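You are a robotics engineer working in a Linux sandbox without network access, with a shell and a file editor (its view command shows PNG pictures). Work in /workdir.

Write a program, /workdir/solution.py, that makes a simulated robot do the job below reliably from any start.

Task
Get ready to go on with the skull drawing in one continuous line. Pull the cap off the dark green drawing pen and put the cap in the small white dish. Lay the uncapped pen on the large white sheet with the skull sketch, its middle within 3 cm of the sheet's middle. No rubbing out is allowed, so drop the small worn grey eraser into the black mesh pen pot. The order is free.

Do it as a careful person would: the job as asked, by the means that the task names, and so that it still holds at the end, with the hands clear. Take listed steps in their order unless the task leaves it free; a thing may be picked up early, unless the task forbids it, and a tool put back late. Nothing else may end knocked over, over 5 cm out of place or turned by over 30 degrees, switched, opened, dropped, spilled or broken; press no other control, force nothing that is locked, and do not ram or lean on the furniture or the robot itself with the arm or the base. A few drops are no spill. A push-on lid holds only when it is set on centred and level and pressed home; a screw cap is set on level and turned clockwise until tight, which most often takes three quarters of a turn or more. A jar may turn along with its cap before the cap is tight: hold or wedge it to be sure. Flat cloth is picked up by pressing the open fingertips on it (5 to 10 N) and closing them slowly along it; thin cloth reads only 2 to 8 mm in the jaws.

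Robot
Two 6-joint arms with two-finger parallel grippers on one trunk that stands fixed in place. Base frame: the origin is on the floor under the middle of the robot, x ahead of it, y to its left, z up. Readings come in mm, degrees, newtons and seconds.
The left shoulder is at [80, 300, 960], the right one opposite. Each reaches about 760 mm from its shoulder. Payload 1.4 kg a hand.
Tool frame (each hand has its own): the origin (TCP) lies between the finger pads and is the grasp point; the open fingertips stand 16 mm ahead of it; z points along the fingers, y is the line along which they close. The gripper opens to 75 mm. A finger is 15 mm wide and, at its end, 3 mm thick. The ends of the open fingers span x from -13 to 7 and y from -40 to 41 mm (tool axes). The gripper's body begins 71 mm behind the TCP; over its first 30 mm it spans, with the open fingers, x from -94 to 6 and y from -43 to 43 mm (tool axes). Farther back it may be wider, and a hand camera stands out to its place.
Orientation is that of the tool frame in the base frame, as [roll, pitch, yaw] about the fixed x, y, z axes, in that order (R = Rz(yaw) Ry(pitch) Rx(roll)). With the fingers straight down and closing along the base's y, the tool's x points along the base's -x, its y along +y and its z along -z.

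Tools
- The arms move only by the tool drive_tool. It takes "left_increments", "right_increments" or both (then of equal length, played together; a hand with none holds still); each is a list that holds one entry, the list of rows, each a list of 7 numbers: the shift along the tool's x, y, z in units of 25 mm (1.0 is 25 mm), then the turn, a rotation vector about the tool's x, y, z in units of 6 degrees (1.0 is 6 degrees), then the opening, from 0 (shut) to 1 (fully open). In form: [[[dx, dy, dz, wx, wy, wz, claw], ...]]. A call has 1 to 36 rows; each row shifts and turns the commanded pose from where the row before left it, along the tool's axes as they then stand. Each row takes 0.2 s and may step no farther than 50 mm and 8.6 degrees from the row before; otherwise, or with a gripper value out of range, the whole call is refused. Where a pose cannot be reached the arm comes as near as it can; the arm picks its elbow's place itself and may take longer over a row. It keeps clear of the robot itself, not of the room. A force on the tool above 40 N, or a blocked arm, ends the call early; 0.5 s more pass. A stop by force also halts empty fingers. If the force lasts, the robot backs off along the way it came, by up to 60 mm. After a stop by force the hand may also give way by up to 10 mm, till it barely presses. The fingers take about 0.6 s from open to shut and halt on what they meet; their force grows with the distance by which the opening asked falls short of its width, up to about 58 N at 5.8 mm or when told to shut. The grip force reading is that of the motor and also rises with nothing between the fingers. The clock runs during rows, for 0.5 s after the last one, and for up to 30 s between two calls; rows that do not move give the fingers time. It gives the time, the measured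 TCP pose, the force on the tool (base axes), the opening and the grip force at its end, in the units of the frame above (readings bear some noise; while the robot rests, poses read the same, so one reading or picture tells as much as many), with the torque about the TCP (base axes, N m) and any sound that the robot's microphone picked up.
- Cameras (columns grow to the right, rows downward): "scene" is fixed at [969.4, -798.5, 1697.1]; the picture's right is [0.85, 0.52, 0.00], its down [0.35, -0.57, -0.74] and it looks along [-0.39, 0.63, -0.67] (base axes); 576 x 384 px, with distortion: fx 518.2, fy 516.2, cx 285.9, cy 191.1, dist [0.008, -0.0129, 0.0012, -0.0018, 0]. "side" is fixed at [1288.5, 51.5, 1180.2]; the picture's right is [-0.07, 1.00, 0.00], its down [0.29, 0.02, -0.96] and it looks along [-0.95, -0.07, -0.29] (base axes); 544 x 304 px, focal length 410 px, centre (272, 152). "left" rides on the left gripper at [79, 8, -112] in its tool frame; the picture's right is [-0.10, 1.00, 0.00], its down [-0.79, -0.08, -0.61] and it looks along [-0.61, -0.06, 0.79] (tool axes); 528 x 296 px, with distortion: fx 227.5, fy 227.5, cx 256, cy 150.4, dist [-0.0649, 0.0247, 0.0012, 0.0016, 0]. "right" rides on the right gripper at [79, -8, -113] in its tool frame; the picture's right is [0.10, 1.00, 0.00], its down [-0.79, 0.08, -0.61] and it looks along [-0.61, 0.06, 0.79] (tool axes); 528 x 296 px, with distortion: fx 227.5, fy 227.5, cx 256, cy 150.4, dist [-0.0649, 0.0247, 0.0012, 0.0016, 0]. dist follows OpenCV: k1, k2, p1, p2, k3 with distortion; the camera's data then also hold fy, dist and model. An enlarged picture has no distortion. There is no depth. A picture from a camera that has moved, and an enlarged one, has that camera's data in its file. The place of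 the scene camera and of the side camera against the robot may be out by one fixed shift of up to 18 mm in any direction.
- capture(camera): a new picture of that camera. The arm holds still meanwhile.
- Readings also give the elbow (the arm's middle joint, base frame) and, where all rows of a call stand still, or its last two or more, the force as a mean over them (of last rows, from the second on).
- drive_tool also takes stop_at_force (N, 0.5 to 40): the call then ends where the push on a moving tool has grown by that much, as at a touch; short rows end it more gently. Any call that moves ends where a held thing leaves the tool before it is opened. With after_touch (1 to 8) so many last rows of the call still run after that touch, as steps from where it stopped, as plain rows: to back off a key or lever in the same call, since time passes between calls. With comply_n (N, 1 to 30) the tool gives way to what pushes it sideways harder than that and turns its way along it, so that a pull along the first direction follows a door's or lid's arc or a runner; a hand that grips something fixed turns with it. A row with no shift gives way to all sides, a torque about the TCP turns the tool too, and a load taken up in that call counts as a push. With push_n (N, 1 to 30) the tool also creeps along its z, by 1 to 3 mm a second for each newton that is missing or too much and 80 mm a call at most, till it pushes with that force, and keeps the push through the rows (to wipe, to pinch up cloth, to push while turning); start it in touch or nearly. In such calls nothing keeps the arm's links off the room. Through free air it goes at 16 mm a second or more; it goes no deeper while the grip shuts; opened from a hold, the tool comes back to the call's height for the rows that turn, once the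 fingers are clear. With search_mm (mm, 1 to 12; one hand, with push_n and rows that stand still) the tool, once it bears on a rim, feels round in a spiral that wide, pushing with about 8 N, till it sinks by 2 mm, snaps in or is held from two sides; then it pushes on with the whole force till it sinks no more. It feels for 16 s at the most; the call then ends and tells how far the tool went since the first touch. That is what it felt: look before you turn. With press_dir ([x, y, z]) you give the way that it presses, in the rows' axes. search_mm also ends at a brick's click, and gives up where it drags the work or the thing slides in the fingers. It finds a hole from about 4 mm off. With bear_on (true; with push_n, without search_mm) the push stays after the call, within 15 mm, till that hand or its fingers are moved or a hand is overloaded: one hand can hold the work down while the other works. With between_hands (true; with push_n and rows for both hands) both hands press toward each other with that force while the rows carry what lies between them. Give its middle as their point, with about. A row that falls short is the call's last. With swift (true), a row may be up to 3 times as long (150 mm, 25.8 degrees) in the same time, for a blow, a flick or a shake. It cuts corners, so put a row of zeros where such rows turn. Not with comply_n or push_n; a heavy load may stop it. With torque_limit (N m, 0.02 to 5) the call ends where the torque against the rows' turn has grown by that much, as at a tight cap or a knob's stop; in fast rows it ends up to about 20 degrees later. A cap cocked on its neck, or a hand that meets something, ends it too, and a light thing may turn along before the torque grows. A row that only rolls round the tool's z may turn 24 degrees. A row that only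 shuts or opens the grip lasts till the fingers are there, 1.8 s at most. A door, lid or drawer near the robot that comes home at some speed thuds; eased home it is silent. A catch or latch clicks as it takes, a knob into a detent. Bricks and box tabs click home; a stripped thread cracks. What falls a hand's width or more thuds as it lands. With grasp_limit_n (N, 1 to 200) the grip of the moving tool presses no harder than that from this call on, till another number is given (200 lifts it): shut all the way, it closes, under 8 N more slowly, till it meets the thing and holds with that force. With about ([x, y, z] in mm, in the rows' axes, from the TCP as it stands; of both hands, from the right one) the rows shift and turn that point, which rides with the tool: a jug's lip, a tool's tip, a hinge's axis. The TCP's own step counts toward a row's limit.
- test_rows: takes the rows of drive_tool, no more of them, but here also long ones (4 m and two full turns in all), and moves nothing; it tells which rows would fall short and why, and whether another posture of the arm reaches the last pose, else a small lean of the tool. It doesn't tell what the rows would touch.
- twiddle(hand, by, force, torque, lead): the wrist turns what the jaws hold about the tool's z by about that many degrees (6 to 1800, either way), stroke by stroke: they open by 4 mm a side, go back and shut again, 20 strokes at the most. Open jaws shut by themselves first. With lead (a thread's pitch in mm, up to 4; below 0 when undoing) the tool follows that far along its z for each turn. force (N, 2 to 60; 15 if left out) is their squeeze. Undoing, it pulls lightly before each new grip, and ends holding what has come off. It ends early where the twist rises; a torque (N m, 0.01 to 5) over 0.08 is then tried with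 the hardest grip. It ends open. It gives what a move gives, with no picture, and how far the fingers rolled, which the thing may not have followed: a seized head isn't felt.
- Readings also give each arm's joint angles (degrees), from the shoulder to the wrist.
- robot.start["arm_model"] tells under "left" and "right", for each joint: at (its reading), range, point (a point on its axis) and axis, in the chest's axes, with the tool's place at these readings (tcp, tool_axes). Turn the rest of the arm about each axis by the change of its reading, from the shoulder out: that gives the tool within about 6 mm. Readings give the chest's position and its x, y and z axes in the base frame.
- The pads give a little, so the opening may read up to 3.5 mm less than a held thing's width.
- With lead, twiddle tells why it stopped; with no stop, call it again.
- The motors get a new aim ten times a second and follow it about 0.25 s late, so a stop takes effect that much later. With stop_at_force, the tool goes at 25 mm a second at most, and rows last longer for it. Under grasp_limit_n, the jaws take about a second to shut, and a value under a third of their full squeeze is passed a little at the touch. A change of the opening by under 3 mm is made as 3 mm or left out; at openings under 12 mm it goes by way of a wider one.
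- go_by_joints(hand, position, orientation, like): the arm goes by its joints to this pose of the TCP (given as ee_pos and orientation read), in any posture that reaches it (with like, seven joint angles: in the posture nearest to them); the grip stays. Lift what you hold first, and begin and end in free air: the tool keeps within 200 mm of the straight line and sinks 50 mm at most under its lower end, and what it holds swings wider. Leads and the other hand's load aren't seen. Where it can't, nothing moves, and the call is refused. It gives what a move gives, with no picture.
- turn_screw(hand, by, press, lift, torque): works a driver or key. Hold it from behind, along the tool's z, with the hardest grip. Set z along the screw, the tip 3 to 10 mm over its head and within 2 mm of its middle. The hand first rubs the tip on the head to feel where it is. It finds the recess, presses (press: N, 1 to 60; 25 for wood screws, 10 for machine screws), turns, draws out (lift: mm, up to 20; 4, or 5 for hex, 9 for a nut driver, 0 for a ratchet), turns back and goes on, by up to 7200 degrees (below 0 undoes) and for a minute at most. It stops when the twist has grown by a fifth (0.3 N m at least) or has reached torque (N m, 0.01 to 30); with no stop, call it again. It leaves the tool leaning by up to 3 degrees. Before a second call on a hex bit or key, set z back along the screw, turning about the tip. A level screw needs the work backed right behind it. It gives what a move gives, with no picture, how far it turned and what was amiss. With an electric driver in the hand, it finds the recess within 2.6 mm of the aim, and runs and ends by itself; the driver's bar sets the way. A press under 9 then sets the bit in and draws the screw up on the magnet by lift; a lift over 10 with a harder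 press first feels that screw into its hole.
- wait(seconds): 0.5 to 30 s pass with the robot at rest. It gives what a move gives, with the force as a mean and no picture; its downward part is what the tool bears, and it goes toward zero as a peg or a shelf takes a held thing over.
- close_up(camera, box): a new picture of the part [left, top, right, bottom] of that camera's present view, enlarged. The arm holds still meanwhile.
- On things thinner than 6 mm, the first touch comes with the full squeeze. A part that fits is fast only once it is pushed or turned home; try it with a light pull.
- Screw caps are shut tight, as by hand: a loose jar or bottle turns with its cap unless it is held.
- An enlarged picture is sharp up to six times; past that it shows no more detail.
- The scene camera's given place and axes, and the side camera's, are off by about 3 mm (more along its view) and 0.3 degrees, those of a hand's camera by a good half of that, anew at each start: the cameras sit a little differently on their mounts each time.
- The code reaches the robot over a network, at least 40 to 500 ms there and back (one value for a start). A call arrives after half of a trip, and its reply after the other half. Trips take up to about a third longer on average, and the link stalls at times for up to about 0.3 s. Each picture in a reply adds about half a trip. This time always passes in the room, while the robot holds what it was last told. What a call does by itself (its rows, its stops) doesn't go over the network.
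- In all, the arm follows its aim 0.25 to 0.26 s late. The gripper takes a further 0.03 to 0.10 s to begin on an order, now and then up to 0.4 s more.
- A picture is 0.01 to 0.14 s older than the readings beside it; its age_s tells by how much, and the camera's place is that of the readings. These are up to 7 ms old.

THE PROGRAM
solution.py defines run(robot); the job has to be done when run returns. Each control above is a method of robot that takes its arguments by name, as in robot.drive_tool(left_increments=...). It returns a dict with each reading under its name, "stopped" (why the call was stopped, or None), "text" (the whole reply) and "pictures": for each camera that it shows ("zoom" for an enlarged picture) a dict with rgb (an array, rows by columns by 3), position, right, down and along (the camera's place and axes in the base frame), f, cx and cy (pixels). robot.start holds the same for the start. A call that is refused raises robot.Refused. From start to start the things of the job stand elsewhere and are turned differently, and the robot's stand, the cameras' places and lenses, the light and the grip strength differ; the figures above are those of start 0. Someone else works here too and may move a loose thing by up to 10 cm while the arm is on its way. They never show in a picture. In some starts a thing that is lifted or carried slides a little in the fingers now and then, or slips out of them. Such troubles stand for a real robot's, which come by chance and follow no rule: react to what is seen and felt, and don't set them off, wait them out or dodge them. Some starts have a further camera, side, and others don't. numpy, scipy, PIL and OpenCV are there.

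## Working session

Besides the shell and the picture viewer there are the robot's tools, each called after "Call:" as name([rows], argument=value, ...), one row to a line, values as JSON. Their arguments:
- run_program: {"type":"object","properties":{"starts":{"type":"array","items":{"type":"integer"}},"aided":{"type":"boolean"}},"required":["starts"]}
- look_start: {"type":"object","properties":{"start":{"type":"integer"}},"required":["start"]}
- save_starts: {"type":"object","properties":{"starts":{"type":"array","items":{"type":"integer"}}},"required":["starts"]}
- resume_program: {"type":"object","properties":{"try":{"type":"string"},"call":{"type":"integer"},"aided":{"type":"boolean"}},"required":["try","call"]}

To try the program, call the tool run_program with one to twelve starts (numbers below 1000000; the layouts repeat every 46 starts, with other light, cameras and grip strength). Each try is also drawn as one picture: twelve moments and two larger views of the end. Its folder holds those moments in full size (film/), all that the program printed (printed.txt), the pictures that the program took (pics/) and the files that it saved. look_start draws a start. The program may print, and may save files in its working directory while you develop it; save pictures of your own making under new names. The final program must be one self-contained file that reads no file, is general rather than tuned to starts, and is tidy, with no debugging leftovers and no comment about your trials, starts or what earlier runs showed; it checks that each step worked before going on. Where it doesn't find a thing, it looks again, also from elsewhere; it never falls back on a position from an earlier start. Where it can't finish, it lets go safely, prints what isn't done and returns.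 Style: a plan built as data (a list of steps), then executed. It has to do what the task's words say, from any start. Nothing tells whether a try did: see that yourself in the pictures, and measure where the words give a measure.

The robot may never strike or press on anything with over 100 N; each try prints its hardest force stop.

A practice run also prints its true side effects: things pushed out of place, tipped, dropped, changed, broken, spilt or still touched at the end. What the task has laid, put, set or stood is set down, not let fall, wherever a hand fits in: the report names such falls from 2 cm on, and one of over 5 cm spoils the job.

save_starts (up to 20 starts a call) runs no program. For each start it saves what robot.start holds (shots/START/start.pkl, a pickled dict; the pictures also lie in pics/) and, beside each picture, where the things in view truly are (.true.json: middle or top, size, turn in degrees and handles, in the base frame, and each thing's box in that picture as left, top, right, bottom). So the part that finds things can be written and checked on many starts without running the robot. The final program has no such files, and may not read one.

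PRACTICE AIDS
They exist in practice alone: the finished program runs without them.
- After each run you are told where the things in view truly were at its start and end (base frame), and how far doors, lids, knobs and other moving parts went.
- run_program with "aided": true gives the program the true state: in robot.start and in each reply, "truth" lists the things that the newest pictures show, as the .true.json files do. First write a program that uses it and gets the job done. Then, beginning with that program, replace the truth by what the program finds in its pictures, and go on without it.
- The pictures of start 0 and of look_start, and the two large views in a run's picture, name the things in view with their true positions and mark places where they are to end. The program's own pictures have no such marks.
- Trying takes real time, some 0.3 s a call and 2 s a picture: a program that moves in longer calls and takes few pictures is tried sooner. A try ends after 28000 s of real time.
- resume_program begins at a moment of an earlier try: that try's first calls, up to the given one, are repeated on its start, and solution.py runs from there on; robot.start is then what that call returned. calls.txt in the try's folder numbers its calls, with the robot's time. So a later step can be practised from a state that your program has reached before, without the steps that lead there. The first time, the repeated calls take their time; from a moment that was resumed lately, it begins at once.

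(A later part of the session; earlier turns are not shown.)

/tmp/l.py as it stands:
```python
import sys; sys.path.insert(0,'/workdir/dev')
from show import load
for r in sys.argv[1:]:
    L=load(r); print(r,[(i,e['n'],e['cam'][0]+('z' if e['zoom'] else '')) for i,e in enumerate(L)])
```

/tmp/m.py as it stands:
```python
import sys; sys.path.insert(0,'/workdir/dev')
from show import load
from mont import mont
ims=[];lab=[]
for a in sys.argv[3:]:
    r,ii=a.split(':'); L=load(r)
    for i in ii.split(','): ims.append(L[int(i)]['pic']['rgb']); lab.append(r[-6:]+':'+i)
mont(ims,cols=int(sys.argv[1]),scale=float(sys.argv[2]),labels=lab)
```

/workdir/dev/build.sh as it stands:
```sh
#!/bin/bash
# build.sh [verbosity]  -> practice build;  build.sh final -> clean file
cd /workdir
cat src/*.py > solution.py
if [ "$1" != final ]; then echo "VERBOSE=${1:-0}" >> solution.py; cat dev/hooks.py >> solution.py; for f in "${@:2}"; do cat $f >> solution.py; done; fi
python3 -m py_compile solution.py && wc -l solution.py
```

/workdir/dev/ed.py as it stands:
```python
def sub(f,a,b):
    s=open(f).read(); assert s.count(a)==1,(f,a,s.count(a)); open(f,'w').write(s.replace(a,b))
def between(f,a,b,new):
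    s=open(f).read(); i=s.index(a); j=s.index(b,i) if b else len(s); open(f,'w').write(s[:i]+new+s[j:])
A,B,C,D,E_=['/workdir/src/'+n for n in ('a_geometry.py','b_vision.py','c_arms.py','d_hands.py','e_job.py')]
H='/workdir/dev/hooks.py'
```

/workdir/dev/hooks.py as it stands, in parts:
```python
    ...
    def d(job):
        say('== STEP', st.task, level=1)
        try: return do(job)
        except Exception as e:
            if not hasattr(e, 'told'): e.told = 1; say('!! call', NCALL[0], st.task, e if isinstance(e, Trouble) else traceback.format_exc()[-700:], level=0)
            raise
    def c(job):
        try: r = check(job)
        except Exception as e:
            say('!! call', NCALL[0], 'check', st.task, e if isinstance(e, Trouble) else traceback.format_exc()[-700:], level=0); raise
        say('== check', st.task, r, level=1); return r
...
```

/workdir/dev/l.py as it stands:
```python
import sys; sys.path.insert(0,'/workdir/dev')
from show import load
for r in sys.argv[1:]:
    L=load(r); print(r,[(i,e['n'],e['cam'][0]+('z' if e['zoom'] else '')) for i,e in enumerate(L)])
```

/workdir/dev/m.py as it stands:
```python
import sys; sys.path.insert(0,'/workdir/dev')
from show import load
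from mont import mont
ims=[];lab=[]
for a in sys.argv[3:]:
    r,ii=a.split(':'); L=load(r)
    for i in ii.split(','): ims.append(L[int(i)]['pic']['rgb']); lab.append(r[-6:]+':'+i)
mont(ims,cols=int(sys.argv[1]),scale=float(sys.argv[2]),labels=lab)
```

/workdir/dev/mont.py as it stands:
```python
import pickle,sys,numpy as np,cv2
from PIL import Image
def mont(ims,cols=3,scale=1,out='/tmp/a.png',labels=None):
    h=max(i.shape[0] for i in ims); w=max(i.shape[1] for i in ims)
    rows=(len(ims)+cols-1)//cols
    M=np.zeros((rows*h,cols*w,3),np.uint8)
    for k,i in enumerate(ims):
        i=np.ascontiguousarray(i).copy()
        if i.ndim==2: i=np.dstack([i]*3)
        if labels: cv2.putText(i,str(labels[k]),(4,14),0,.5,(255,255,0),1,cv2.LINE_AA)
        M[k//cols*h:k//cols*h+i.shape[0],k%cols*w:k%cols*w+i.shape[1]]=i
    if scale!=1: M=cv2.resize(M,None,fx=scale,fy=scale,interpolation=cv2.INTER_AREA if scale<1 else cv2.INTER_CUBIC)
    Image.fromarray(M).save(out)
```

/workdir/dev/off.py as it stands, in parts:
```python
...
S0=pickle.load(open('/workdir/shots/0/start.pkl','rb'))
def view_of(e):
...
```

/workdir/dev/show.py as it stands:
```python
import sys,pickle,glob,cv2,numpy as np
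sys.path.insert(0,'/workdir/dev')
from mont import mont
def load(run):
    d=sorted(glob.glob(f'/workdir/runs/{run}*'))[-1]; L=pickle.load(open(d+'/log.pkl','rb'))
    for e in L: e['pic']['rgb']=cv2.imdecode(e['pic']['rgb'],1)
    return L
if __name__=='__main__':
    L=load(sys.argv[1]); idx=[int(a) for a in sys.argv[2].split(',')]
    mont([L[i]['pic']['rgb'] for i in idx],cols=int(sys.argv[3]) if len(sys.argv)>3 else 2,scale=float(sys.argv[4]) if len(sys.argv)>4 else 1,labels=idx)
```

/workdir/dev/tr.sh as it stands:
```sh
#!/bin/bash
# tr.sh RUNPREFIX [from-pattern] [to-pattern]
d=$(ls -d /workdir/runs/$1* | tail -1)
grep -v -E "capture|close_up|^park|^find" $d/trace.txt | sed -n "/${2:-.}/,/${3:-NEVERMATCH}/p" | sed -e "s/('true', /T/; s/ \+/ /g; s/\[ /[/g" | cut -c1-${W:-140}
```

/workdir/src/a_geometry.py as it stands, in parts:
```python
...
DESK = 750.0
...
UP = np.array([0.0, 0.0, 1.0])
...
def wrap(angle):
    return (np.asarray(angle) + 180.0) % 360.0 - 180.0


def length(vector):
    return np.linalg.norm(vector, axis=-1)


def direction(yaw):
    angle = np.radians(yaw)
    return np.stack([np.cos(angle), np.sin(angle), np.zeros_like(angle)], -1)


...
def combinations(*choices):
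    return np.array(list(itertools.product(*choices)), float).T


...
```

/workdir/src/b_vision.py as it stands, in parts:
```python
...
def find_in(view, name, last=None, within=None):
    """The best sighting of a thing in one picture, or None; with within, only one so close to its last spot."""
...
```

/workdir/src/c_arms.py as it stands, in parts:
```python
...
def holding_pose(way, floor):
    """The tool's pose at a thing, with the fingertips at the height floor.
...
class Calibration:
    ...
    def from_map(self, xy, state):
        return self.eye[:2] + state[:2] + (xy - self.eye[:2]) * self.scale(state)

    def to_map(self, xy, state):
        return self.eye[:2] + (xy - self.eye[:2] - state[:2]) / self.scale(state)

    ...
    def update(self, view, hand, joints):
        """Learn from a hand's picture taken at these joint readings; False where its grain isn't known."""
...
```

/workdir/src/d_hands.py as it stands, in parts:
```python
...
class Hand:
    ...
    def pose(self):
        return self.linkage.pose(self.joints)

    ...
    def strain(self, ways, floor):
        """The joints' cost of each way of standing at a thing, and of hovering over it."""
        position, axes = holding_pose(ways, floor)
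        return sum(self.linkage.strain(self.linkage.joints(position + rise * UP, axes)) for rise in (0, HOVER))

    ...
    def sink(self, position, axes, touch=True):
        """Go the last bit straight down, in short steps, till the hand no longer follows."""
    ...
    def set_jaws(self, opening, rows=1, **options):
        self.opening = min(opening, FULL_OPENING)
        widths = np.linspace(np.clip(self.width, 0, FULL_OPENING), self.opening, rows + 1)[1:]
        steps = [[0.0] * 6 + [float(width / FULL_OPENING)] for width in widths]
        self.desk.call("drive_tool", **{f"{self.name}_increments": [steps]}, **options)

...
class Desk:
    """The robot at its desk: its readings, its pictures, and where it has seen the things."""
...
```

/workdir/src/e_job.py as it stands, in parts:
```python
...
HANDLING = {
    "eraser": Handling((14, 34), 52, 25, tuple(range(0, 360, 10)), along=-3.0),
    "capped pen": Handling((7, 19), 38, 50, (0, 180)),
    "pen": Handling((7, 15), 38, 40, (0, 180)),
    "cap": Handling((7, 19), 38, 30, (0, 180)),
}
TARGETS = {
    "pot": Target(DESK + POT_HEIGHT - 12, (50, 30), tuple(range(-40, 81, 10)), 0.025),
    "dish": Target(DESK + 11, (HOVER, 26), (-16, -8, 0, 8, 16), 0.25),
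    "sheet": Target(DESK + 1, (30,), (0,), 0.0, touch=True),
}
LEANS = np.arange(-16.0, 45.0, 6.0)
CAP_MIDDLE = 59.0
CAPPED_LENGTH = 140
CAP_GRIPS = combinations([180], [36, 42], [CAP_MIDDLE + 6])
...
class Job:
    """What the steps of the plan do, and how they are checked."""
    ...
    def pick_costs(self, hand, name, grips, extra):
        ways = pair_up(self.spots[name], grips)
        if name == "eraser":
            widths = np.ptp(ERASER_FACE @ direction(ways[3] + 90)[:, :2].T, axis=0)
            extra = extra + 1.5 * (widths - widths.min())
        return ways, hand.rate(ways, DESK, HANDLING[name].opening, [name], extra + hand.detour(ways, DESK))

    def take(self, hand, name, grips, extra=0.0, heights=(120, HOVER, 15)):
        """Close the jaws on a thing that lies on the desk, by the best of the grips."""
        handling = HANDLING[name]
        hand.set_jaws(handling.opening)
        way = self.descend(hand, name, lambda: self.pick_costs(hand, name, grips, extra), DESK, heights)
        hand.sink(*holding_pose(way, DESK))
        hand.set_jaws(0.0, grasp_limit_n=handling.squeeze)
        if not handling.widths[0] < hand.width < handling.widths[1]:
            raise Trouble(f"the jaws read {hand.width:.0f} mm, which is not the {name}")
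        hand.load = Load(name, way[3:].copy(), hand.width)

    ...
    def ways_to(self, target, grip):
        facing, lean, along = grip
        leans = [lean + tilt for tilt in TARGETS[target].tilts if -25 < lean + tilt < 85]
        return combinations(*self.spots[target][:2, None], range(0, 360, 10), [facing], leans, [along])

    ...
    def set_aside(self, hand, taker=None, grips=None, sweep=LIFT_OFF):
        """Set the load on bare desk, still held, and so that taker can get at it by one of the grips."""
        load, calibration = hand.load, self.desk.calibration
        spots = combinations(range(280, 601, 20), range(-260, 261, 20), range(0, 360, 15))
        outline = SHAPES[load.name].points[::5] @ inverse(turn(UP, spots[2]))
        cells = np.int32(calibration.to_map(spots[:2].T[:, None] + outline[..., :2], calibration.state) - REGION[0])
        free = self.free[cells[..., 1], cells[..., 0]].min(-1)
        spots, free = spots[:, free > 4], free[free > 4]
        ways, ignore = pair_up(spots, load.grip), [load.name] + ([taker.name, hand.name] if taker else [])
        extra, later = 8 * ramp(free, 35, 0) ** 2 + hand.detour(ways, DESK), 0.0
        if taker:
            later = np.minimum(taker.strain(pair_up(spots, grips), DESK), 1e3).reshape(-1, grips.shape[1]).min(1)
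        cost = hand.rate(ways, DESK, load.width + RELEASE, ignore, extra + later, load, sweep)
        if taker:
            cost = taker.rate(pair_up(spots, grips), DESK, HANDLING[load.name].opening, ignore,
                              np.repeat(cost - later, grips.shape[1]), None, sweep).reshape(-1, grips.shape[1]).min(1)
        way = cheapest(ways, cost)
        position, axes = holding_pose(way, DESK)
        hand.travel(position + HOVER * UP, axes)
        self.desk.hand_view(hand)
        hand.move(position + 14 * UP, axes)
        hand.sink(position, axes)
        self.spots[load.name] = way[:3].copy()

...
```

```bash
cd /workdir; W=190 dev/tr.sh 013_start11 "STEP drop" "let_go" | grep -v -E "see (sheet|pot|dish|capped)"; python3 dev/l.py 013_start11 | cut -c100-400; python3 dev/m.py 2 1 013_start11:11,13,14,15,16,17
```

```text
== STEP drop the eraser into the pot
fetch eraser
 see eraser pic 9 [594.8 -43.3 44. ] 0.86/1.00 T[585.0, -35.0, 754.0])
 see eraser pic 10 [594.8 -43.3 44. ] 0.88/1.00 T[585.0, -35.0, 754.0])
take left eraser
 14 8.3 l n1 [306.8 479.1 949.2] lean 1.8 roll 1.6 lag [1.7 -1.4 1.7] F [3.6, 2.1, 1.3] w 52.0 0.0 
 15 12.9 l n20 [545.6 7. 887.9] lean 43.7 roll 0.1 lag [2.2 -5.6 -1.9] F [-4.7, 2.7, 0.3] w 52.0 0.1 
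 cal l True [10.1 19.7 -2.6] s [15.7 3.5 -11.1]
 see eraser pic 11 [594.3 -34.5 41. ] 0.76/1.00 T[585.0, -35.0, 754.0])
 18 15.8 l n9 [588.2 -31.7 805.2] lean 43.9 roll 0.0 lag [-0.6 -4.3 -2. ] F [-9.2, 5.7, 1.7] w 52.0 0.0 
 cal l True [-0.5 2.1 -0.4] s [12.5 5.3 -12.2]
 see eraser pic 13 [593.3 -34.6 41. ] 0.65/1.00 T[585.0, -35.0, 754.0])
 20 17.1 l n2 [590.3 -33.2 788. ] lean 45.0 roll 0.6 lag [-5. -1.9 -8.9] F [3.8, -1.2, 1.9] w 52.0 0.1 
 cal l True [-0.7 0.7 -0.3] s [11.7 5.6 -12.4]
 see eraser pic 14 [594.1 -36.1 38. ] 0.55/1.00 T[585.0, -35.0, 754.0])
 22 18.5 l n1 [582.7 -33.5 772.9] lean 43.7 roll -0.7 lag [-0.7 -0.2 -1.8] F [-3.0, 1.4, 2.4] w 52.0 0.0 
 23 19.2 l n1 [586.7 -32.8 774.4] lean 43.8 roll 0.1 lag [-0.4 0.5 -3.3] F [-6.1, 3.3, 0.1] w 52.0 0.0 
 24 20.0 l n1 [587.7 -34.3 769.3] lean 44.3 roll 0.3 lag [-1.2 2.8 -8.5] F [-7.7, 3.5, 4.1] w 52.0 0.2 
 25 20.8 l n1 [588.8 -34. 766.1] lean 44.5 roll 0.4 lag [-2.4 2.6 -10.3] F [-0.6, -0.8, 1.6] w 52.0 0.1 
 26 21.6 l n1 [589.6 -34.2 765.3] lean 44.6 roll 0.4 lag [-3.2 2.8 -14.5] F [-5.4, 2.6, 4.8] w 52.0 0.1 
 27 24.6 l n1 [591.9 -36.5 765.3] lean 45.8 roll 0.4 lag [-5.6 5.1 -14.4] F [-3.3, 2.0, 2.6] w 0.0 41.7 {'grasp_limit_n': 25} 
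!! call 27 take the jaws read 0 mm, which is not the eraser
let_go
== STEP drop the eraser into the pot
fetch eraser
 see eraser pic 15 [584. -26.6 64. ] 0.82/1.00 T[577.0, -30.0, 754.0])
 see eraser pic 16 [583.8 -27.1 68. ] 0.83/1.00 T[577.0, -30.0, 754.0])
take left eraser
 34 35.8 l n1 [302.9 478.7 948.6] lean 0.2 roll -0.0 lag [-2.9 1.4 1.4] F [3.1, 1.5, 0.6] w 52.0 0.0 
 35 40.6 l n21 [520.3 -3.2 886.9] lean 43.6 roll -0.0 lag [2.3 -2.4 -0.9] F [-6.1, 4.9, -0.5] w 52.0 0.0 
 cal l True [0. -3.6 1.4] s [12.2 6.1 -12.8]
 see eraser pic 17 [584. -26. 65.] 0.73/1.00 T[577.0, -30.0, 754.0])
 38 43.7 l n9 [574.3 -28.6 807.7] lean 43.9 roll 0.2 lag [3.1 1. -3.1] F [-6.7, 4.2, 0.5] w 52.0 0.1 
 cal l True [-1. -1. -0.7] s [12. 6.1 -13.2]
 see eraser pic 19 [585. -26.6 65. ] 0.70/1.00 T[577.0, -30.0, 754.0])
 40 45.3 l n3 [582.2 -29.5 787.9] lean 45.2 roll -0.2 lag [-2.5 4.5 -9.8] F [4.3, -4.0, 0.2] w 52.0 0.0 
 cal l True [-0.1 0.2 -0.3] s [11.5 6.3 -13.6]
 see eraser pic 20 [587. -26.9 65. ] 0.54/1.00 T[577.0, -30.0, 754.0])
 42 46.7 l n1 [579.3 -26.8 779.1] lean 44.5 roll 0.1 lag [-3.1 5. -8.7] F [1.3, -1.7, 0.4] w 52.0 0.1 
 43 47.7 l n2 [578.7 -24.7 765.8] lean 43.6 roll 0.1 lag [-3.1 3.4 -10.5] F [-3.4, 2.3, 2.4] w 52.0 0.1 
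 44 48.5 l n1 [579.3 -24.8 765.2] lean 43.9 roll 0.0 lag [-3.8 3.5 -14.9] F [-6.9, 2.9, 5.3] w 52.0 0.1 
 45 50.8 l n1 [581.4 -25.7 765.1] lean 44.3 roll -0.2 lag [-5.9 4.3 -14.8] F [-8.9, 4.4, 4.6] w 20.7 26.5 {'grasp_limit_n': 25} 
 46 52.2 l n4 [579.7 -23.9 795.5] lean 43.0 roll 0.0 lag [1.7 -1.8 13.4] F [-2.3, 0.8, -1.7] w 20.7 26.1 
deliver left pot
 47 55.4 l n13 [604.7 -140. 900. ] lean 63.5 roll -0.0 lag [-1.4 -4. -1.2] F [-12.3, 10.0, 0.6] w 20.7 26.3 
 cal l False [0. 0. 0.] s [11.5 6.3 -13.6]
 50 56.7 l n2 [605.8 -146.3 886.4] lean 64.9 roll -0.0 lag [-4.5 -1.8 -8.7] F [-0.1, 0.2, 2.0] w 20.7 26.3 
 cal l False [0. 0. 0.] s [11.5 6.3 -13.6]
 53 58.1 l n2 [602.3 -145.5 864.3] lean 64.4 roll 0.1 lag [-3.9 -0.1 -10. ] F [3.9, -2.3, 1.9] w 20.7 25.9 
 54 59.0 l n2 [602.7 -145. 846.6] lean 64.0 roll 0.0 lag [-3.5 0.9 -9.7] F [4.9, -3.7, 0.9] w 20.7 26.3 
 56 60.0 l n1 [603. -144.7 846.9] lean 64.0 roll -0.0 lag [-3.7 0.5 -2.3] F [5.9, -4.8, -0.8] w 20.7 26.6 
 57 61.3 l n4 [603.3 -144.7 847.9] lean 64.0 roll 0.0 lag [-4. 0.5 -3.3] F [-1.5, 1.8, -0.3] w 33.0 0.2 
 58 62.9 l n5 [602.8 -144.2 888.3] lean 62.8 roll 0.0 lag [0.5 -0.5 15.5] F [-1.2, 1.2, -2.1] w 33.0 0.0 
 59 69.3 l n29 [303.2 480.1 947.2] lean 0.2 roll 0.1 lag [-3.2 -0.1 2.9] F [3.7, 2.0, 1.5] w 33.0 0.0 
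== check drop the eraser into the pot True
== check pull the cap off the pen False
== STEP pull the cap off the pen
take right capped pen
 64 70.9 r n1 [308.2 -482.4 944.7] lean 3.5 roll -3.3 lag [-0.8 0.6 3.4] F [-0.9, 0.8, -0.9] w 38.1 0.1 
 65 74.9 r n16 [354.6 -35.9 884.4] lean 41.5 roll 0.1 lag [0.9 2. 1.7] F [0.0, 0.7, -0.5] w 38.1 0.1 
 cal r True [4.6 -2.1 0.4] s [13. 3.6 -12.5]
 68 78.2 r n9 [397.3 0.7 808. ] lean 42.4 roll -0.1 lag [2.2 1.2 0. ] F [-4.6, -3.0, 2.1] w 38.1 0.0 
 cal r True [-0.8 0.5 0.3] s [13. 3.4 -12.4]
 70 80.0 r n3 [400.6 1.9 785.1] lean 42.4 roll 0.1 lag [-0.8 -0.8 -4. ] F [-2.1, -0.4, 2.6] w 38.1 0.1 
 cal r True [0.1 0.2 0.2] s [12.9 3.3 -12.5]
 72 81.3 r n1 [398.2 1.9 781.2] lean 42.2 roll -0.0 lag [-1.3 -2.5 -4.9] F [-4.4, -4.5, 2.1] w 38.1 0.1 
 73 82.3 r n2 [398.4 0.4 765.8] lean 41.9 roll -0.0 lag [-2.2 -2.7 -6.4] F [-0.4, 0.6, 3.4] w 38.1 0.0 
 74 83.1 r n1 [398.7 0.8 765.1] lean 42.1 roll -0.0 lag [-2.5 -3.2 -10.7] F [-1.7, -1.1, 7.0] w 38.1 0.1 
 75 84.1 r n1 [400. 2. 765.3] lean 42.7 roll -0.1 lag [-3.8 -4.4 -10.8] F [-1.2, -0.6, 4.6] w 13.9 55.1 {'grasp_limit_n': 50} 
 76 85.5 r n4 [397. -1.4 802.4] lean 41.8 roll -0.0 lag [3.1 3.3 6.5] F [-0.1, 0.1, -3.1] w 13.9 54.5 
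set_aside right left
 77 87.8 r n8 [382.5 65.1 809.9] lean 41.9 roll -0.3 lag [-2.4 2.6 -3.6] F [-1.4, -1.7, 1.9] w 13.9 54.8 
 cal r True [1.8 -2.2 0.1] s [13.8 3.3 -12.1]
 79 89.5 r n3 [381.8 69.5 782.5] lean 42.1 roll -0.1 lag [-4.5 0.5 -5.8] F [-1.7, -2.5, 3.3] w 13.9 54.8 
 80 90.3 r n1 [380. 68.1 780. ] lean 42.0 roll -0.0 lag [-4.6 0.1 -5.5] F [0.8, 0.1, 2.7] w 13.9 55.6 
 81 91.3 r n2 [380.6 68.5 766.1] lean 42.4 roll -0.2 lag [-5.4 -0.9 -7.2] F [-0.8, -0.9, 2.1] w 13.9 55.1 
 82 92.1 r n1 [380.5 68.8 765.9] lean 42.4 roll -0.2 lag [-5.4 -1.2 -12. ] F [-0.2, -0.5, 5.0] w 13.9 54.8 
take left capped pen
 83 93.1 l n1 [304.3 480.1 948.3] lean 0.2 roll 0.2 lag [-2.1 0.6 3.2] F [2.6, 2.3, 0.7] w 38.1 0.1 
 84 97.7 l n20 [382. 192.8 858. ] lean 36.5 roll 0.2 lag [-1.9 -2.3 -1.2] F [0.9, 0.0, 1.7] w 38.1 0.1 
 cal l True [2.2 2.2 1.7] s [12.4 4.2 -13.3]
 87 100.2 l n6 [382.6 160.1 807.1] lean 37.3 roll 0.6 lag [-3. -1. -1.5] F [-1.3, 1.6, 2.0] w 38.1 0.1 
 cal l True [0.3 -0.2 -0.1] s [12.4 4.4 -13.4]
 89 101.9 l n3 [381.9 159.5 782.8] lean 37.2 roll -0.0 lag [-2.6 -0.7 -2.6] F [1.1, 1.7, 1.8] w 38.1 0.0 
 cal l True [-0.1 0.4 -0.1] s [12.3 4.7 -13.6]
 91 103.3 l n2 [381.8 159.3 766.9] lean 37.3 roll -0.1 lag [-2.3 -0.3 -4.8] F [-1.5, 2.7, 6.3] w 38.1 0.0 
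 92 104.0 l n1 [381.8 159.6 766.7] lean 37.3 roll -0.1 lag [-2.4 -0.5 -9.6] F [-1.9, 2.2, 7.9] w 38.1 0.4 
 93 105.0 l n1 [384.2 159.1 766.9] lean 37.5 roll -0.0 lag [-4.8 -0.1 -9.7] F [0.9, 2.2, 6.2] w 10.5 54.5 {'grasp_limit_n': 50} 
pull_apart right left
 94 106.6 l n5 [380.9 160.4 800.2] lean 37.3 roll -0.5 lag [3.4 -1.3 6.6] F [0.6, 0.0, -3.3] w 10.5 54.8 
 94 106.6 r n5 [379. 70.7 798.9] lean 42.9 roll 0.1 lag [3.1 0.3 6.4] F [-0.1, 0.2, -1.0] w 13.9 54.9 
 95 107.8 l n3 [383.8 161.7 807.4] lean 38.4 roll 0.3 lag [0.6 8.4 2.7] F [1.7, -4.3, -2.1] w 10.5 55.1 
 95 107.8 r n3 [382.3 68.5 806.9] lean 43.5 roll -1.1 lag [-0.5 -8.3 1.7] F [4.5, 5.9, -0.8] w 13.9 55.2 
 96 109.1 l n3 [384. 163.5 811.9] lean 40.3 roll 0.4 lag [0.1 17.2 -1.1] F [-1.6, -6.1, -2.1] w 10.5 55.6 
 96 109.1 r n3 [382.4 67.7 813.1] lean 45.0 roll -1.9 lag [-1.2 -18.2 -4.4] F [-1.8, 4.5, -1.4] w 13.9 54.9 
 97 110.2 l n3 [385.1 164.2 820.1] lean 40.2 roll 0.4 lag [-1.5 27.6 -6.6] F [0.1, -7.8, -3.0] w 10.5 54.7 
 97 110.2 r n3 [383.9 66.5 821.1] lean 45.2 roll -1.6 lag [-3.7 -27.7 -11.9] F [-0.8, 7.3, -1.3] w 13.6 55.7 
 98 111.5 l n3 [386.3 165.4 825.6] lean 40.1 roll 0.3 lag [-3.3 37.4 -9.7] F [-0.2, -10.8, -1.3] w 10.5 55.1 
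 98 111.5 r n3 [385.1 65.4 826.5] lean 44.9 roll -1.6 lag [-6.5 -37.6 -16.9] F [1.0, 10.7, -3.4] w 13.6 55.1 
 99 112.8 l n3 [388.3 166.5 831.4] lean 39.8 roll 0.1 lag [-6.1 47.4 -13.2] F [-1.4, -11.9, -0.7] w 10.5 54.8 
 99 112.8 r n3 [386.9 65.6 831.5] lean 45.1 roll -1.8 lag [-10.1 -48.7 -21.7] F [-0.5, 11.5, -2.3] w 13.6 55.0 
 100 114.1 l n3 [382. 224.1 818.4] lean 27.0 roll -1.6 lag [-0.6 1.9 1.6] F [-2.8, 0.3, -0.4] w 10.5 55.1 
 100 114.1 r n3 [375. 3.3 805. ] lean 33.6 roll 4.3 lag [1.2 0.5 4.6] F [-3.3, -1.2, -1.1] w 13.6 55.3 
 101 116.3 l n8 [385.5 228.8 812.4] lean 36.7 roll 0.4 lag [-1.6 0.3 -2.4] F [-1.3, -1.4, 3.2] w 10.5 55.1 
 101 116.3 r n8 [387.3 50.5 814.4] lean 43.0 roll -1.4 lag [-5. 0.4 -5.7] F [-0.8, -0.4, 2.3] w 13.3 54.3 
== check pull the cap off the pen True
== check lay the pen on the middle of the sheet False
== STEP lay the pen on the middle of the sheet
deliver left sheet
 102 120.6 l n18 [657. 251.3 806.7] lean 37.8 roll 0.2 lag [-2.8 -2.2 -8.9] F [0.8, 0.1, 1.8] w 10.5 55.1 
 104 122.2 l n3 [650.4 250.3 780.3] lean 36.8 roll -0.1 lag [-0.5 -2.2 -7.4] F [1.8, 0.7, 1.9] w 10.5 55.4 
 105 123.0 l n1 [652.1 249.7 777.6] lean 36.6 roll -0.1 lag [0.6 -1.8 -4.8] F [-11.4, 1.0, 0.6] w 10.5 55.3 
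 106 124.0 l n2 [656. 248.8 771.5] lean 37.6 roll 0.1 lag [-2.5 -0.5 -10.6] F [0.6, -0.2, 1.0] w 10.5 54.8 
 107 124.8 l n1 [657.9 249. 770.9] lean 38.1 roll 0.1 lag [-4.5 -0.7 -14.9] F [-3.3, 0.9, 2.6] w 10.5 54.7 
 109 125.9 l n2 [657.1 249.1 771.3] lean 37.7 roll 0.1 lag [-3.3 -0.8 -2.5] F [-3.6, 0.4, 0.7] w 10.5 54.8 
 110 127.3 l n4 [656.7 249.1 771.2] lean 37.6 roll 0.2 lag [-2.9 -0.8 -2.4] F [-3.0, -0.1, 0.6] w 22.4 0.1 
 111 128.9 l n5 [654. 250.1 814.4] lean 37.3 roll 0.2 lag [2.8 -0.9 8.2] F [2.2, -0.6, -2.0] w 22.4 0.1 
 112 132.5 l n15 [302.8 479.4 948.4] lean 0.3 roll -0.3 lag [-2.8 0.6 1.6] F [5.8, 3.6, 0.9] w 22.4 0.1 
 see pen pic 41 [668.9 242.5 351. ] 0.83/1.00 T[665.0, 242.0, 756.0])
 see pen pic 42 [668.9 242.5 350.3] 0.92/1.00 T[665.0, 242.0, 756.0])
== check lay the pen on the middle of the sheet True
== check put the cap in the dish False
== STEP put the cap in the dish
deliver right dish
 115 136.3 r n14 [289.2 161.6 824.1] lean 42.8 roll -0.2 lag [-3.2 -1.2 -6.8] F [-1.7, -2.9, 2.2] w 12.2 54.9 
 cal r True [0.4 -0.3 -1.5] s [12.1 4.7 -13.8]
 see pen pic 44 [668.6 242.3 350.6] 0.83/1.00 T[665.0, 242.0, 756.0])
 118 138.0 r n2 [287.5 156.6 802.5] lean 42.1 roll -0.1 lag [-3.6 -1. -5.9] F [1.2, 0.3, 3.1] w 12.2 55.1 
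 cal r True [0.1 -0. 0.2] s [12.1 4.6 -13.8]
 121 139.4 r n1 [285.8 155.2 788.8] lean 41.4 roll 0.4 lag [-2.2 0.7 -3.6] F [1.1, -0.9, 1.9] w 12.2 54.8 
 122 140.3 r n2 [287.5 157.5 777.3] lean 42.2 roll -0.7 lag [-2.6 0.3 -5.5] F [-3.7, -5.5, 2.1] w 12.2 55.1 
 124 142.1 r n4 [287.4 156.9 776.9] lean 42.0 roll -0.6 lag [-2.5 0.9 -5.1] F [-0.9, -2.6, 1.4] w 23.8 0.1 
 125 143.6 r n5 [285.7 153. 821.4] lean 41.4 roll -0.1 lag [1.8 3.8 10.7] F [1.9, 3.4, -3.2] w 23.8 0.0 
 126 149.7 r n27 [300.4 -478.5 943.9] lean 1.0 roll 0.4 lag [-0.4 -1.5 5.9] F [2.2, -0.7, -0.6] w 23.8 0.1 
== check put the cap in the dish True
== check take the hands clear True
== check find the things on the desk True
== check drop the eraser into the pot True
== check pull the cap off the pen True
 see pen pic 52 [668.2 242.3 350.3] 0.83/1.00 T[665.0, 242.0, 756.0])
 see pen pic 53 [669.6 242.1 350.6] 0.92/1.00 T[665.0, 242.0, 756.0])
== check lay the pen on the middle of the sheet True
== check put the cap in the dish True
== check take the hands clear True
 9, 'sz'), (7, 10, 'sz'), (8, 11, 'sz'), (9, 12, 's'), (10, 13, 'sz'), (11, 16, 'l'), (12, 17, 's'), (13, 19, 'l'), (14, 21, 'l'), (15, 32, 's'), (16, 33, 'sz'), (17, 36, 'l'), (18, 37, 's'), (19, 39, 'l'), (20, 41, 'l'), (21, 48, 'l'), (22, 49, 's'), (23, 51, 'l'), (24, 52, 's'), (25, 55, 's'), (26,
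```

View /tmp/a.png

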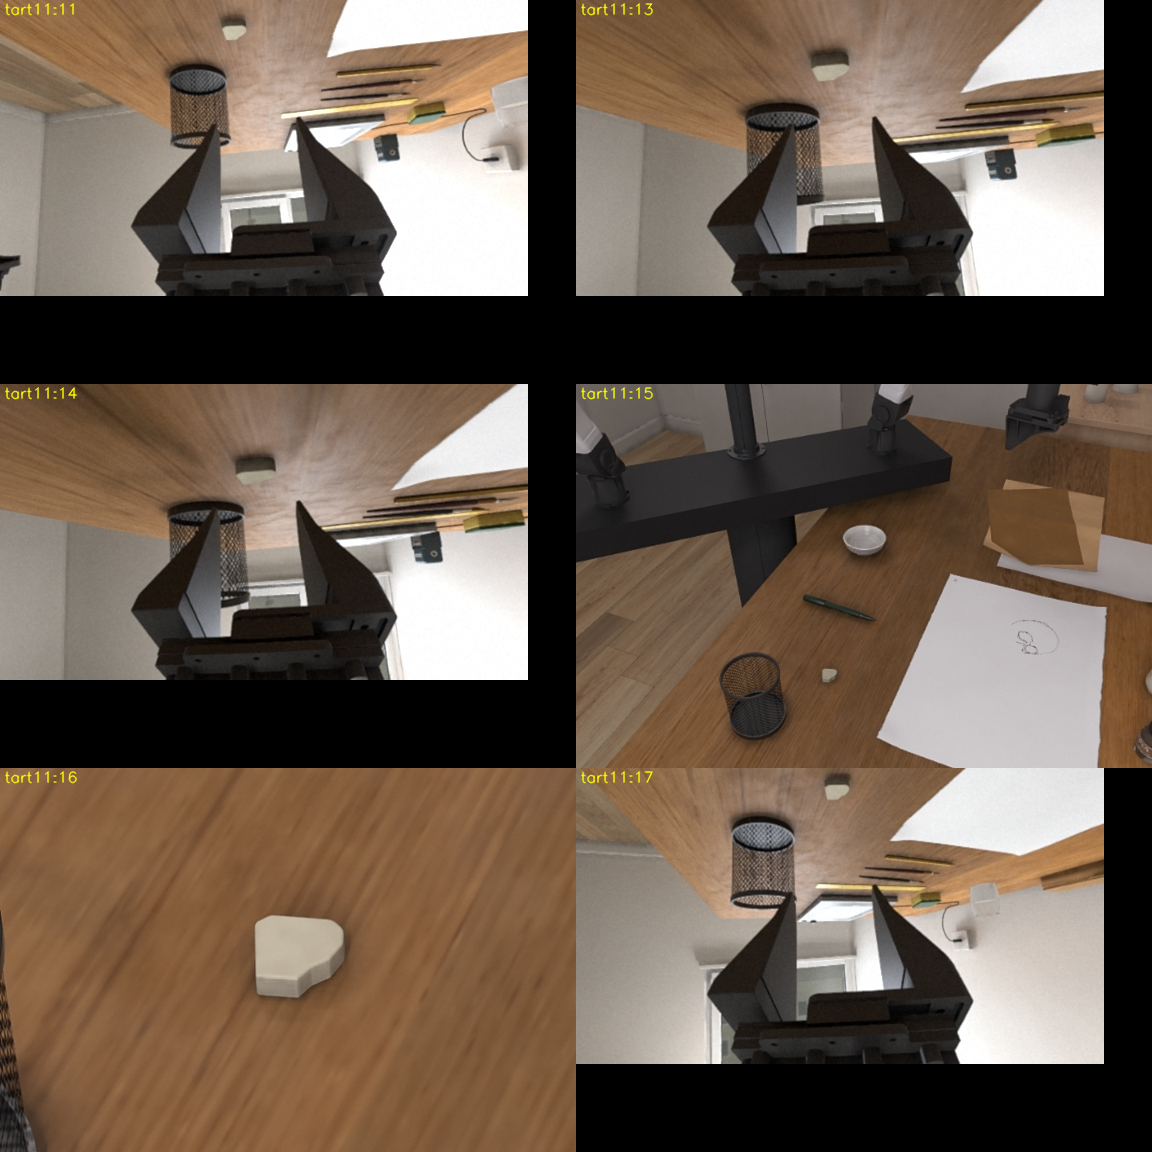

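```bash
cd /workdir; cat > /tmp/p.py <<'E'
exec(open('/workdir/dev/off.py').read())
cv2.setNumThreads(1)
def job_of(e):
    j=Job(types.SimpleNamespace(start={**S0,**e['read']})); j.desk.calibration.state=e['state']; j.spots.update({k:v.copy() for k,v in e['spots'].items()}); return j
runs=sorted(d.split('/')[-1] for p in ('013',) for d in glob.glob('/workdir/runs/'+p+'*'))
for run in runs:
    L=load(run); j=job_of(L[11]); j.desk.reading.update(L[10]['read'])
    grips=combinations(HANDLING['eraser'].facings,LEANS,[-3]); print(run,j.spots['eraser'],j.spots['pot'])
    for hand in j.hands:
        later=[min(hand.strain(j.ways_to('pot',(0,lean,0)),TARGETS['pot'].floor).min(),40)+abs(lean-8)/25 for lean in LEANS]
        ways,cost=j.pick_costs(hand,'eraser',grips,np.interp(grips[1],LEANS,later))
        k=cost.argmin(); par=np.where(np.abs(wrap(2*ways[3]))<1,cost,np.inf); m=par.argmin()
        print('  ',hand.name,'best',ways[3:5,k],'%.1f'%cost[k],'strain %.1f'%hand.strain(ways[:,[k]],DESK)[0],'| parallel',ways[3:5,m],'%.1f'%par[m],'strain %.1f'%hand.strain(ways[:,[m]],DESK)[0],'later',np.round(later,1)[[0,4,8,10]])
print(j.hands[0].linkage.limits)
E
OMP_NUM_THREADS=1 timeout 300 python3 /tmp/p.py
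```

```text
013_start0 [ 596.67 -168.42  240.  ] [ 703.53 -189.64    0.  ]
   left best [  0. -16.] inf strain inf | parallel [  0. -16.] inf strain inf later [41.  40.  41.  41.4]
   right best [180.  44.] 3.0 strain 0.0 | parallel [180.  44.] 3.0 strain 0.0 later [1.  0.  1.  1.4]
013_start11 [594.78 -43.31  44.  ] [ 612.98 -158.97    0.  ]
   left best [270.  44.] 8.2 strain 0.7 | parallel [  0. -16.] inf strain inf later [5.1 0.  1.  1.4]
   right best [350.  38.] 11.0 strain 0.0 | parallel [ 0. 32.] 14.4 strain 1.5 later [1.  0.  1.  1.4]
013_start14 [549.48  -8.7   96.  ] [ 616.99 -105.65    0.  ]
   left best [180.  44.] 3.7 strain 0.8 | parallel [180.  44.] 3.7 strain 0.8 later [1.1 0.  1.  1.4]
   right best [270.  38.] 7.2 strain 0.0 | parallel [  0. -16.] inf strain inf later [1.  0.  1.  1.4]
013_start16 [ 562.75 -144.84    4.  ] [534.35 -63.2    0.  ]
   left best [  0. -16.] inf strain inf | parallel [  0. -16.] inf strain inf later [1.  0.  1.  1.4]
   right best [80. 44.] 8.7 strain 0.0 | parallel [  0. -16.] inf strain inf later [1.  0.  1.  1.4]
013_start17 [ 509.02 -207.96  256.  ] [586.84 -50.92   0.  ]
   left best [  0. -16.] inf strain inf | parallel [  0. -16.] inf strain inf later [1.  0.  1.  1.4]
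   right best [180.   8.] 1.2 strain 0.0 | parallel [180.   8.] 1.2 strain 0.0 later [1.  0.  1.  1.4]
013_start18 [499.32  -1.02 168.  ] [ 665.89 -191.66    0.  ]
   left best [180.  26.] 42.0 strain 0.0 | parallel [180.  26.] 42.0 strain 0.0 later [41.  40.  41.  41.4]
   right best [180.  32.] 2.4 strain 0.0 | parallel [180.  32.] 2.4 strain 0.0 later [1.  0.  1.  1.4]
013_start19 [565.58 -28.06 148.  ] [ 718.72 -183.91    0.  ]
   left best [180.  38.] 42.7 strain 0.2 | parallel [180.  38.] 42.7 strain 0.2 later [41.  40.  41.  41.4]
   right best [190.  44.] 5.9 strain 0.2 | parallel [180.  44.] 6.9 strain 3.6 later [1.  0.  1.  1.4]
013_start2 [407.47 -85.47 324.  ] [ 679.4  -130.48    0.  ]
   left best [ 0. 32.] 5.7 strain 0.0 | parallel [ 0. 32.] 5.7 strain 0.0 later [41.   5.1  4.3  4.3]
   right best [0. 8.] 1.3 strain 0.0 | parallel [0. 8.] 1.3 strain 0.0 later [1.  0.  1.  1.4]
[[-148.    173.  ]
 [ -88.    118.  ]
 [  31.77  175.  ]
 [ -88.     88.  ]
 [   2.    178.  ]
 [-118.    118.  ]]
```

```bash
cd /workdir; cat > /tmp/p.py <<'E'
exec(open('/workdir/dev/off.py').read())
import re
cv2.setNumThreads(1)
runs=sorted(d.split('/')[-1] for p in sys.argv[1:] for d in glob.glob('/workdir/runs/'+p+'*'))
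for run in runs:
    L=load(run); lines=open(f'/workdir/runs/{run}/trace.txt').read().split('\n')
    for k,l in enumerate(lines):
        if "'grasp_limit_n': 25" not in l: continue
        def parse(l):
            n=int(l.split()[0]); p=np.array(re.search(r'\[(.*?)\]',l).group(1).split(),float); return n,p,float(re.search(r'lean (\S+)',l).group(1))
        n,p,lean=parse(l); _,p0,lean0=parse(lines[k-1])
        e=[e for e in L if e['n']<n and e['cam']!='scene'][-1]; z=[x for x in L if x['n']<n and x['zoom']][-1]
        d=Desk(types.SimpleNamespace(start={**S0,**e['read']})); d.calibration.state=e['state']; h=d.hands[e['cam']=='right']; R=h.pose[1]
        side=R[:,1]*[1,1,0]; side/=length(side); fw=np.cross(side,UP)
        s=find_in(view_of(z),'eraser',z['spots']['eraser']); c=d.calibration
        ref=np.r_[c.from_map(c.to_map(s.spot[:2],z['state']),e['state']),0]
        last=find_in(view_of(e),'eraser',e['spots']['eraser'],35); last=(last.spot if last else e['spots']['eraser'])*[1,1,0]
        nip=lambda p,lean:p*[1,1,0]+fw*11*np.sin(np.radians(lean))
        print(run[-11:],h.name[0],'lean %2.0f facing %4.0f'%(lean,wrap(np.degrees(np.arctan2(fw[1],fw[0]))-s.spot[2])),'handview-closeup %4.1f %4.1f'%((last-ref)@fw,(last-ref)@side),'before-last %4.1f %4.1f'%((nip(p0,lean0)-last)@fw,(nip(p0,lean0)-last)@side),'after-last %4.1f %4.1f'%((nip(p,lean)-last)@fw,(nip(p,lean)-last)@side),'z',p[2],re.search(r' w (\S+)',l).group(1))
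E
cp /tmp/p.py dev/grasp.py; OMP_NUM_THREADS=1 timeout 300 python3 /tmp/p.py 011 012 013
```

```text
011_start1 r lean 45 facing  -88 handview-closeup 78.4 37.5 before-last  1.1  1.6 after-last  3.4  4.3 z 766.2 21.6
011_start3 r lean 14 facing   54 handview-closeup  0.0  1.6 before-last  2.8  0.8 after-last  3.2 -1.4 z 768.4 21.6
011_start4 r lean  8 facing   96 handview-closeup -0.9  0.2 before-last  1.6  0.1 after-last  2.3  1.5 z 767.7 21.4
011_start5 r lean 20 facing  110 handview-closeup  0.9  2.9 before-last  0.9 -1.0 after-last  0.9 -0.1 z 767.0 22.8
011_start6 r lean  8 facing   36 handview-closeup  0.1  0.9 before-last  1.4 -0.4 after-last  1.6  0.1 z 767.5 20.5
011_start7 r lean  8 facing  176 handview-closeup -0.9  4.6 before-last -1.4 -0.8 after-last -0.5 -0.3 z 767.2 19.2
011_start8 r lean 45 facing  170 handview-closeup  2.2 -3.0 before-last  1.2 -0.6 after-last  3.6 -0.5 z 765.3 19.6
011_start9 r lean 26 facing   -0 handview-closeup -0.4  0.7 before-last  0.9  0.2 after-last  3.7  0.7 z 767.8 19.1
012_start10 r lean 45 facing  168 handview-closeup  3.6  2.7 before-last  1.0 -0.4 after-last  6.7 -2.1 z 767.1 19.1
012_start11 l lean 34 facing  -84 handview-closeup -57.0 -27.0 before-last  5.9  0.3 after-last 11.9 -1.3 z 767.2 0.0
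012_start11 l lean 32 facing -114 handview-closeup -0.2  0.3 before-last -0.2  1.8 after-last  3.7  2.6 z 766.9 20.7
012_start12 r lean  8 facing  176 handview-closeup -1.1 -0.1 before-last  0.5  0.5 after-last  0.8 -0.4 z 766.9 19.6
012_start13 r lean  8 facing  172 handview-closeup  1.7  0.4 before-last -0.2  0.9 after-last  0.9  1.2 z 769.7 19.5
012_start15 r lean 27 facing -172 handview-closeup -1.6  0.4 before-last -0.9  1.0 after-last  2.8 -0.1 z 766.2 20.2
012_start16 r lean 20 facing   -4 handview-closeup -2.7 -67.2 before-last -0.3 -0.8 after-last  1.3  0.3 z 767.5 19.5
012_start8 r lean 45 facing  170 handview-closeup  2.4 -3.3 before-last  2.2 -0.2 after-last  3.8  0.7 z 766.2 19.8
013_start0 r lean 45 facing -177 handview-closeup  1.1  1.6 before-last  3.7 -1.2 after-last  6.6 -1.1 z 764.5 20.2
013_start11 l lean 46 facing  -93 handview-closeup  3.7 -2.4 before-last  3.3 -2.2 after-last  6.7 -1.9 z 765.3 0.0
013_start11 l lean 44 facing  -93 handview-closeup  2.1  1.1 before-last  0.1 -1.3 after-last  2.4 -1.2 z 765.1 20.7
013_start14 l lean 45 facing  180 handview-closeup  3.0 -1.6 before-last  5.4  3.1 after-last  5.6  2.7 z 766.4 19.1
013_start16 r lean 45 facing   77 handview-closeup -2.0 -0.3 before-last -0.3 -0.0 after-last  1.3 -1.7 z 765.6 22.5
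013_start17 r lean  8 facing -177 handview-closeup -0.2  1.5 before-last  3.0  0.6 after-last  4.0  0.4 z 768.6 20.7
013_start18 r lean 32 facing  177 handview-closeup -0.2  0.7 before-last  4.4 -0.6 after-last  5.4 -0.4 z 768.9 19.2
013_start19 r lean 45 facing -169 handview-closeup  0.3 -0.3 before-last  2.9 -1.3 after-last  4.8  0.9 z 768.3 20.2
013_start2 r lean  8 facing   -6 handview-closeup 60.7  4.1 before-last -3.6  1.2 after-last -3.3  1.0 z 768.0 19.8
```

```bash
cd /workdir; cat > /tmp/e.py <<'E'
exec(open('/workdir/dev/ed.py').read())
sub(E_,'''        hand.sink(*holding_pose(way, DESK))
        hand.set_jaws(0.0''','''        position, axes = holding_pose(way, DESK)
        hand.sink(position - SKID * way[4] * direction(way[2] + way[3]), axes)
        hand.set_jaws(0.0''')
sub(E_,'''CAP_MIDDLE = 59.0
''','''SKID = 0.1                # how far a hand slides ahead as it presses on the desk, for each degree of lean
CAP_MIDDLE = 59.0
''')
E
python3 /tmp/e.py; dev/build.sh 0
cat > dev/score.py <<'E'
"""print a short verdict from the truth in the last logged pictures"""
E
ls runs/013_start0; cat runs/013_start0/printed.txt | head
```

```text
1511 solution.py
calls.txt
film
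film.png
log.pkl
pics
printed.txt
solution.py
trace.txt
The job is done.
calls 119 pics 51 cpu 11
```

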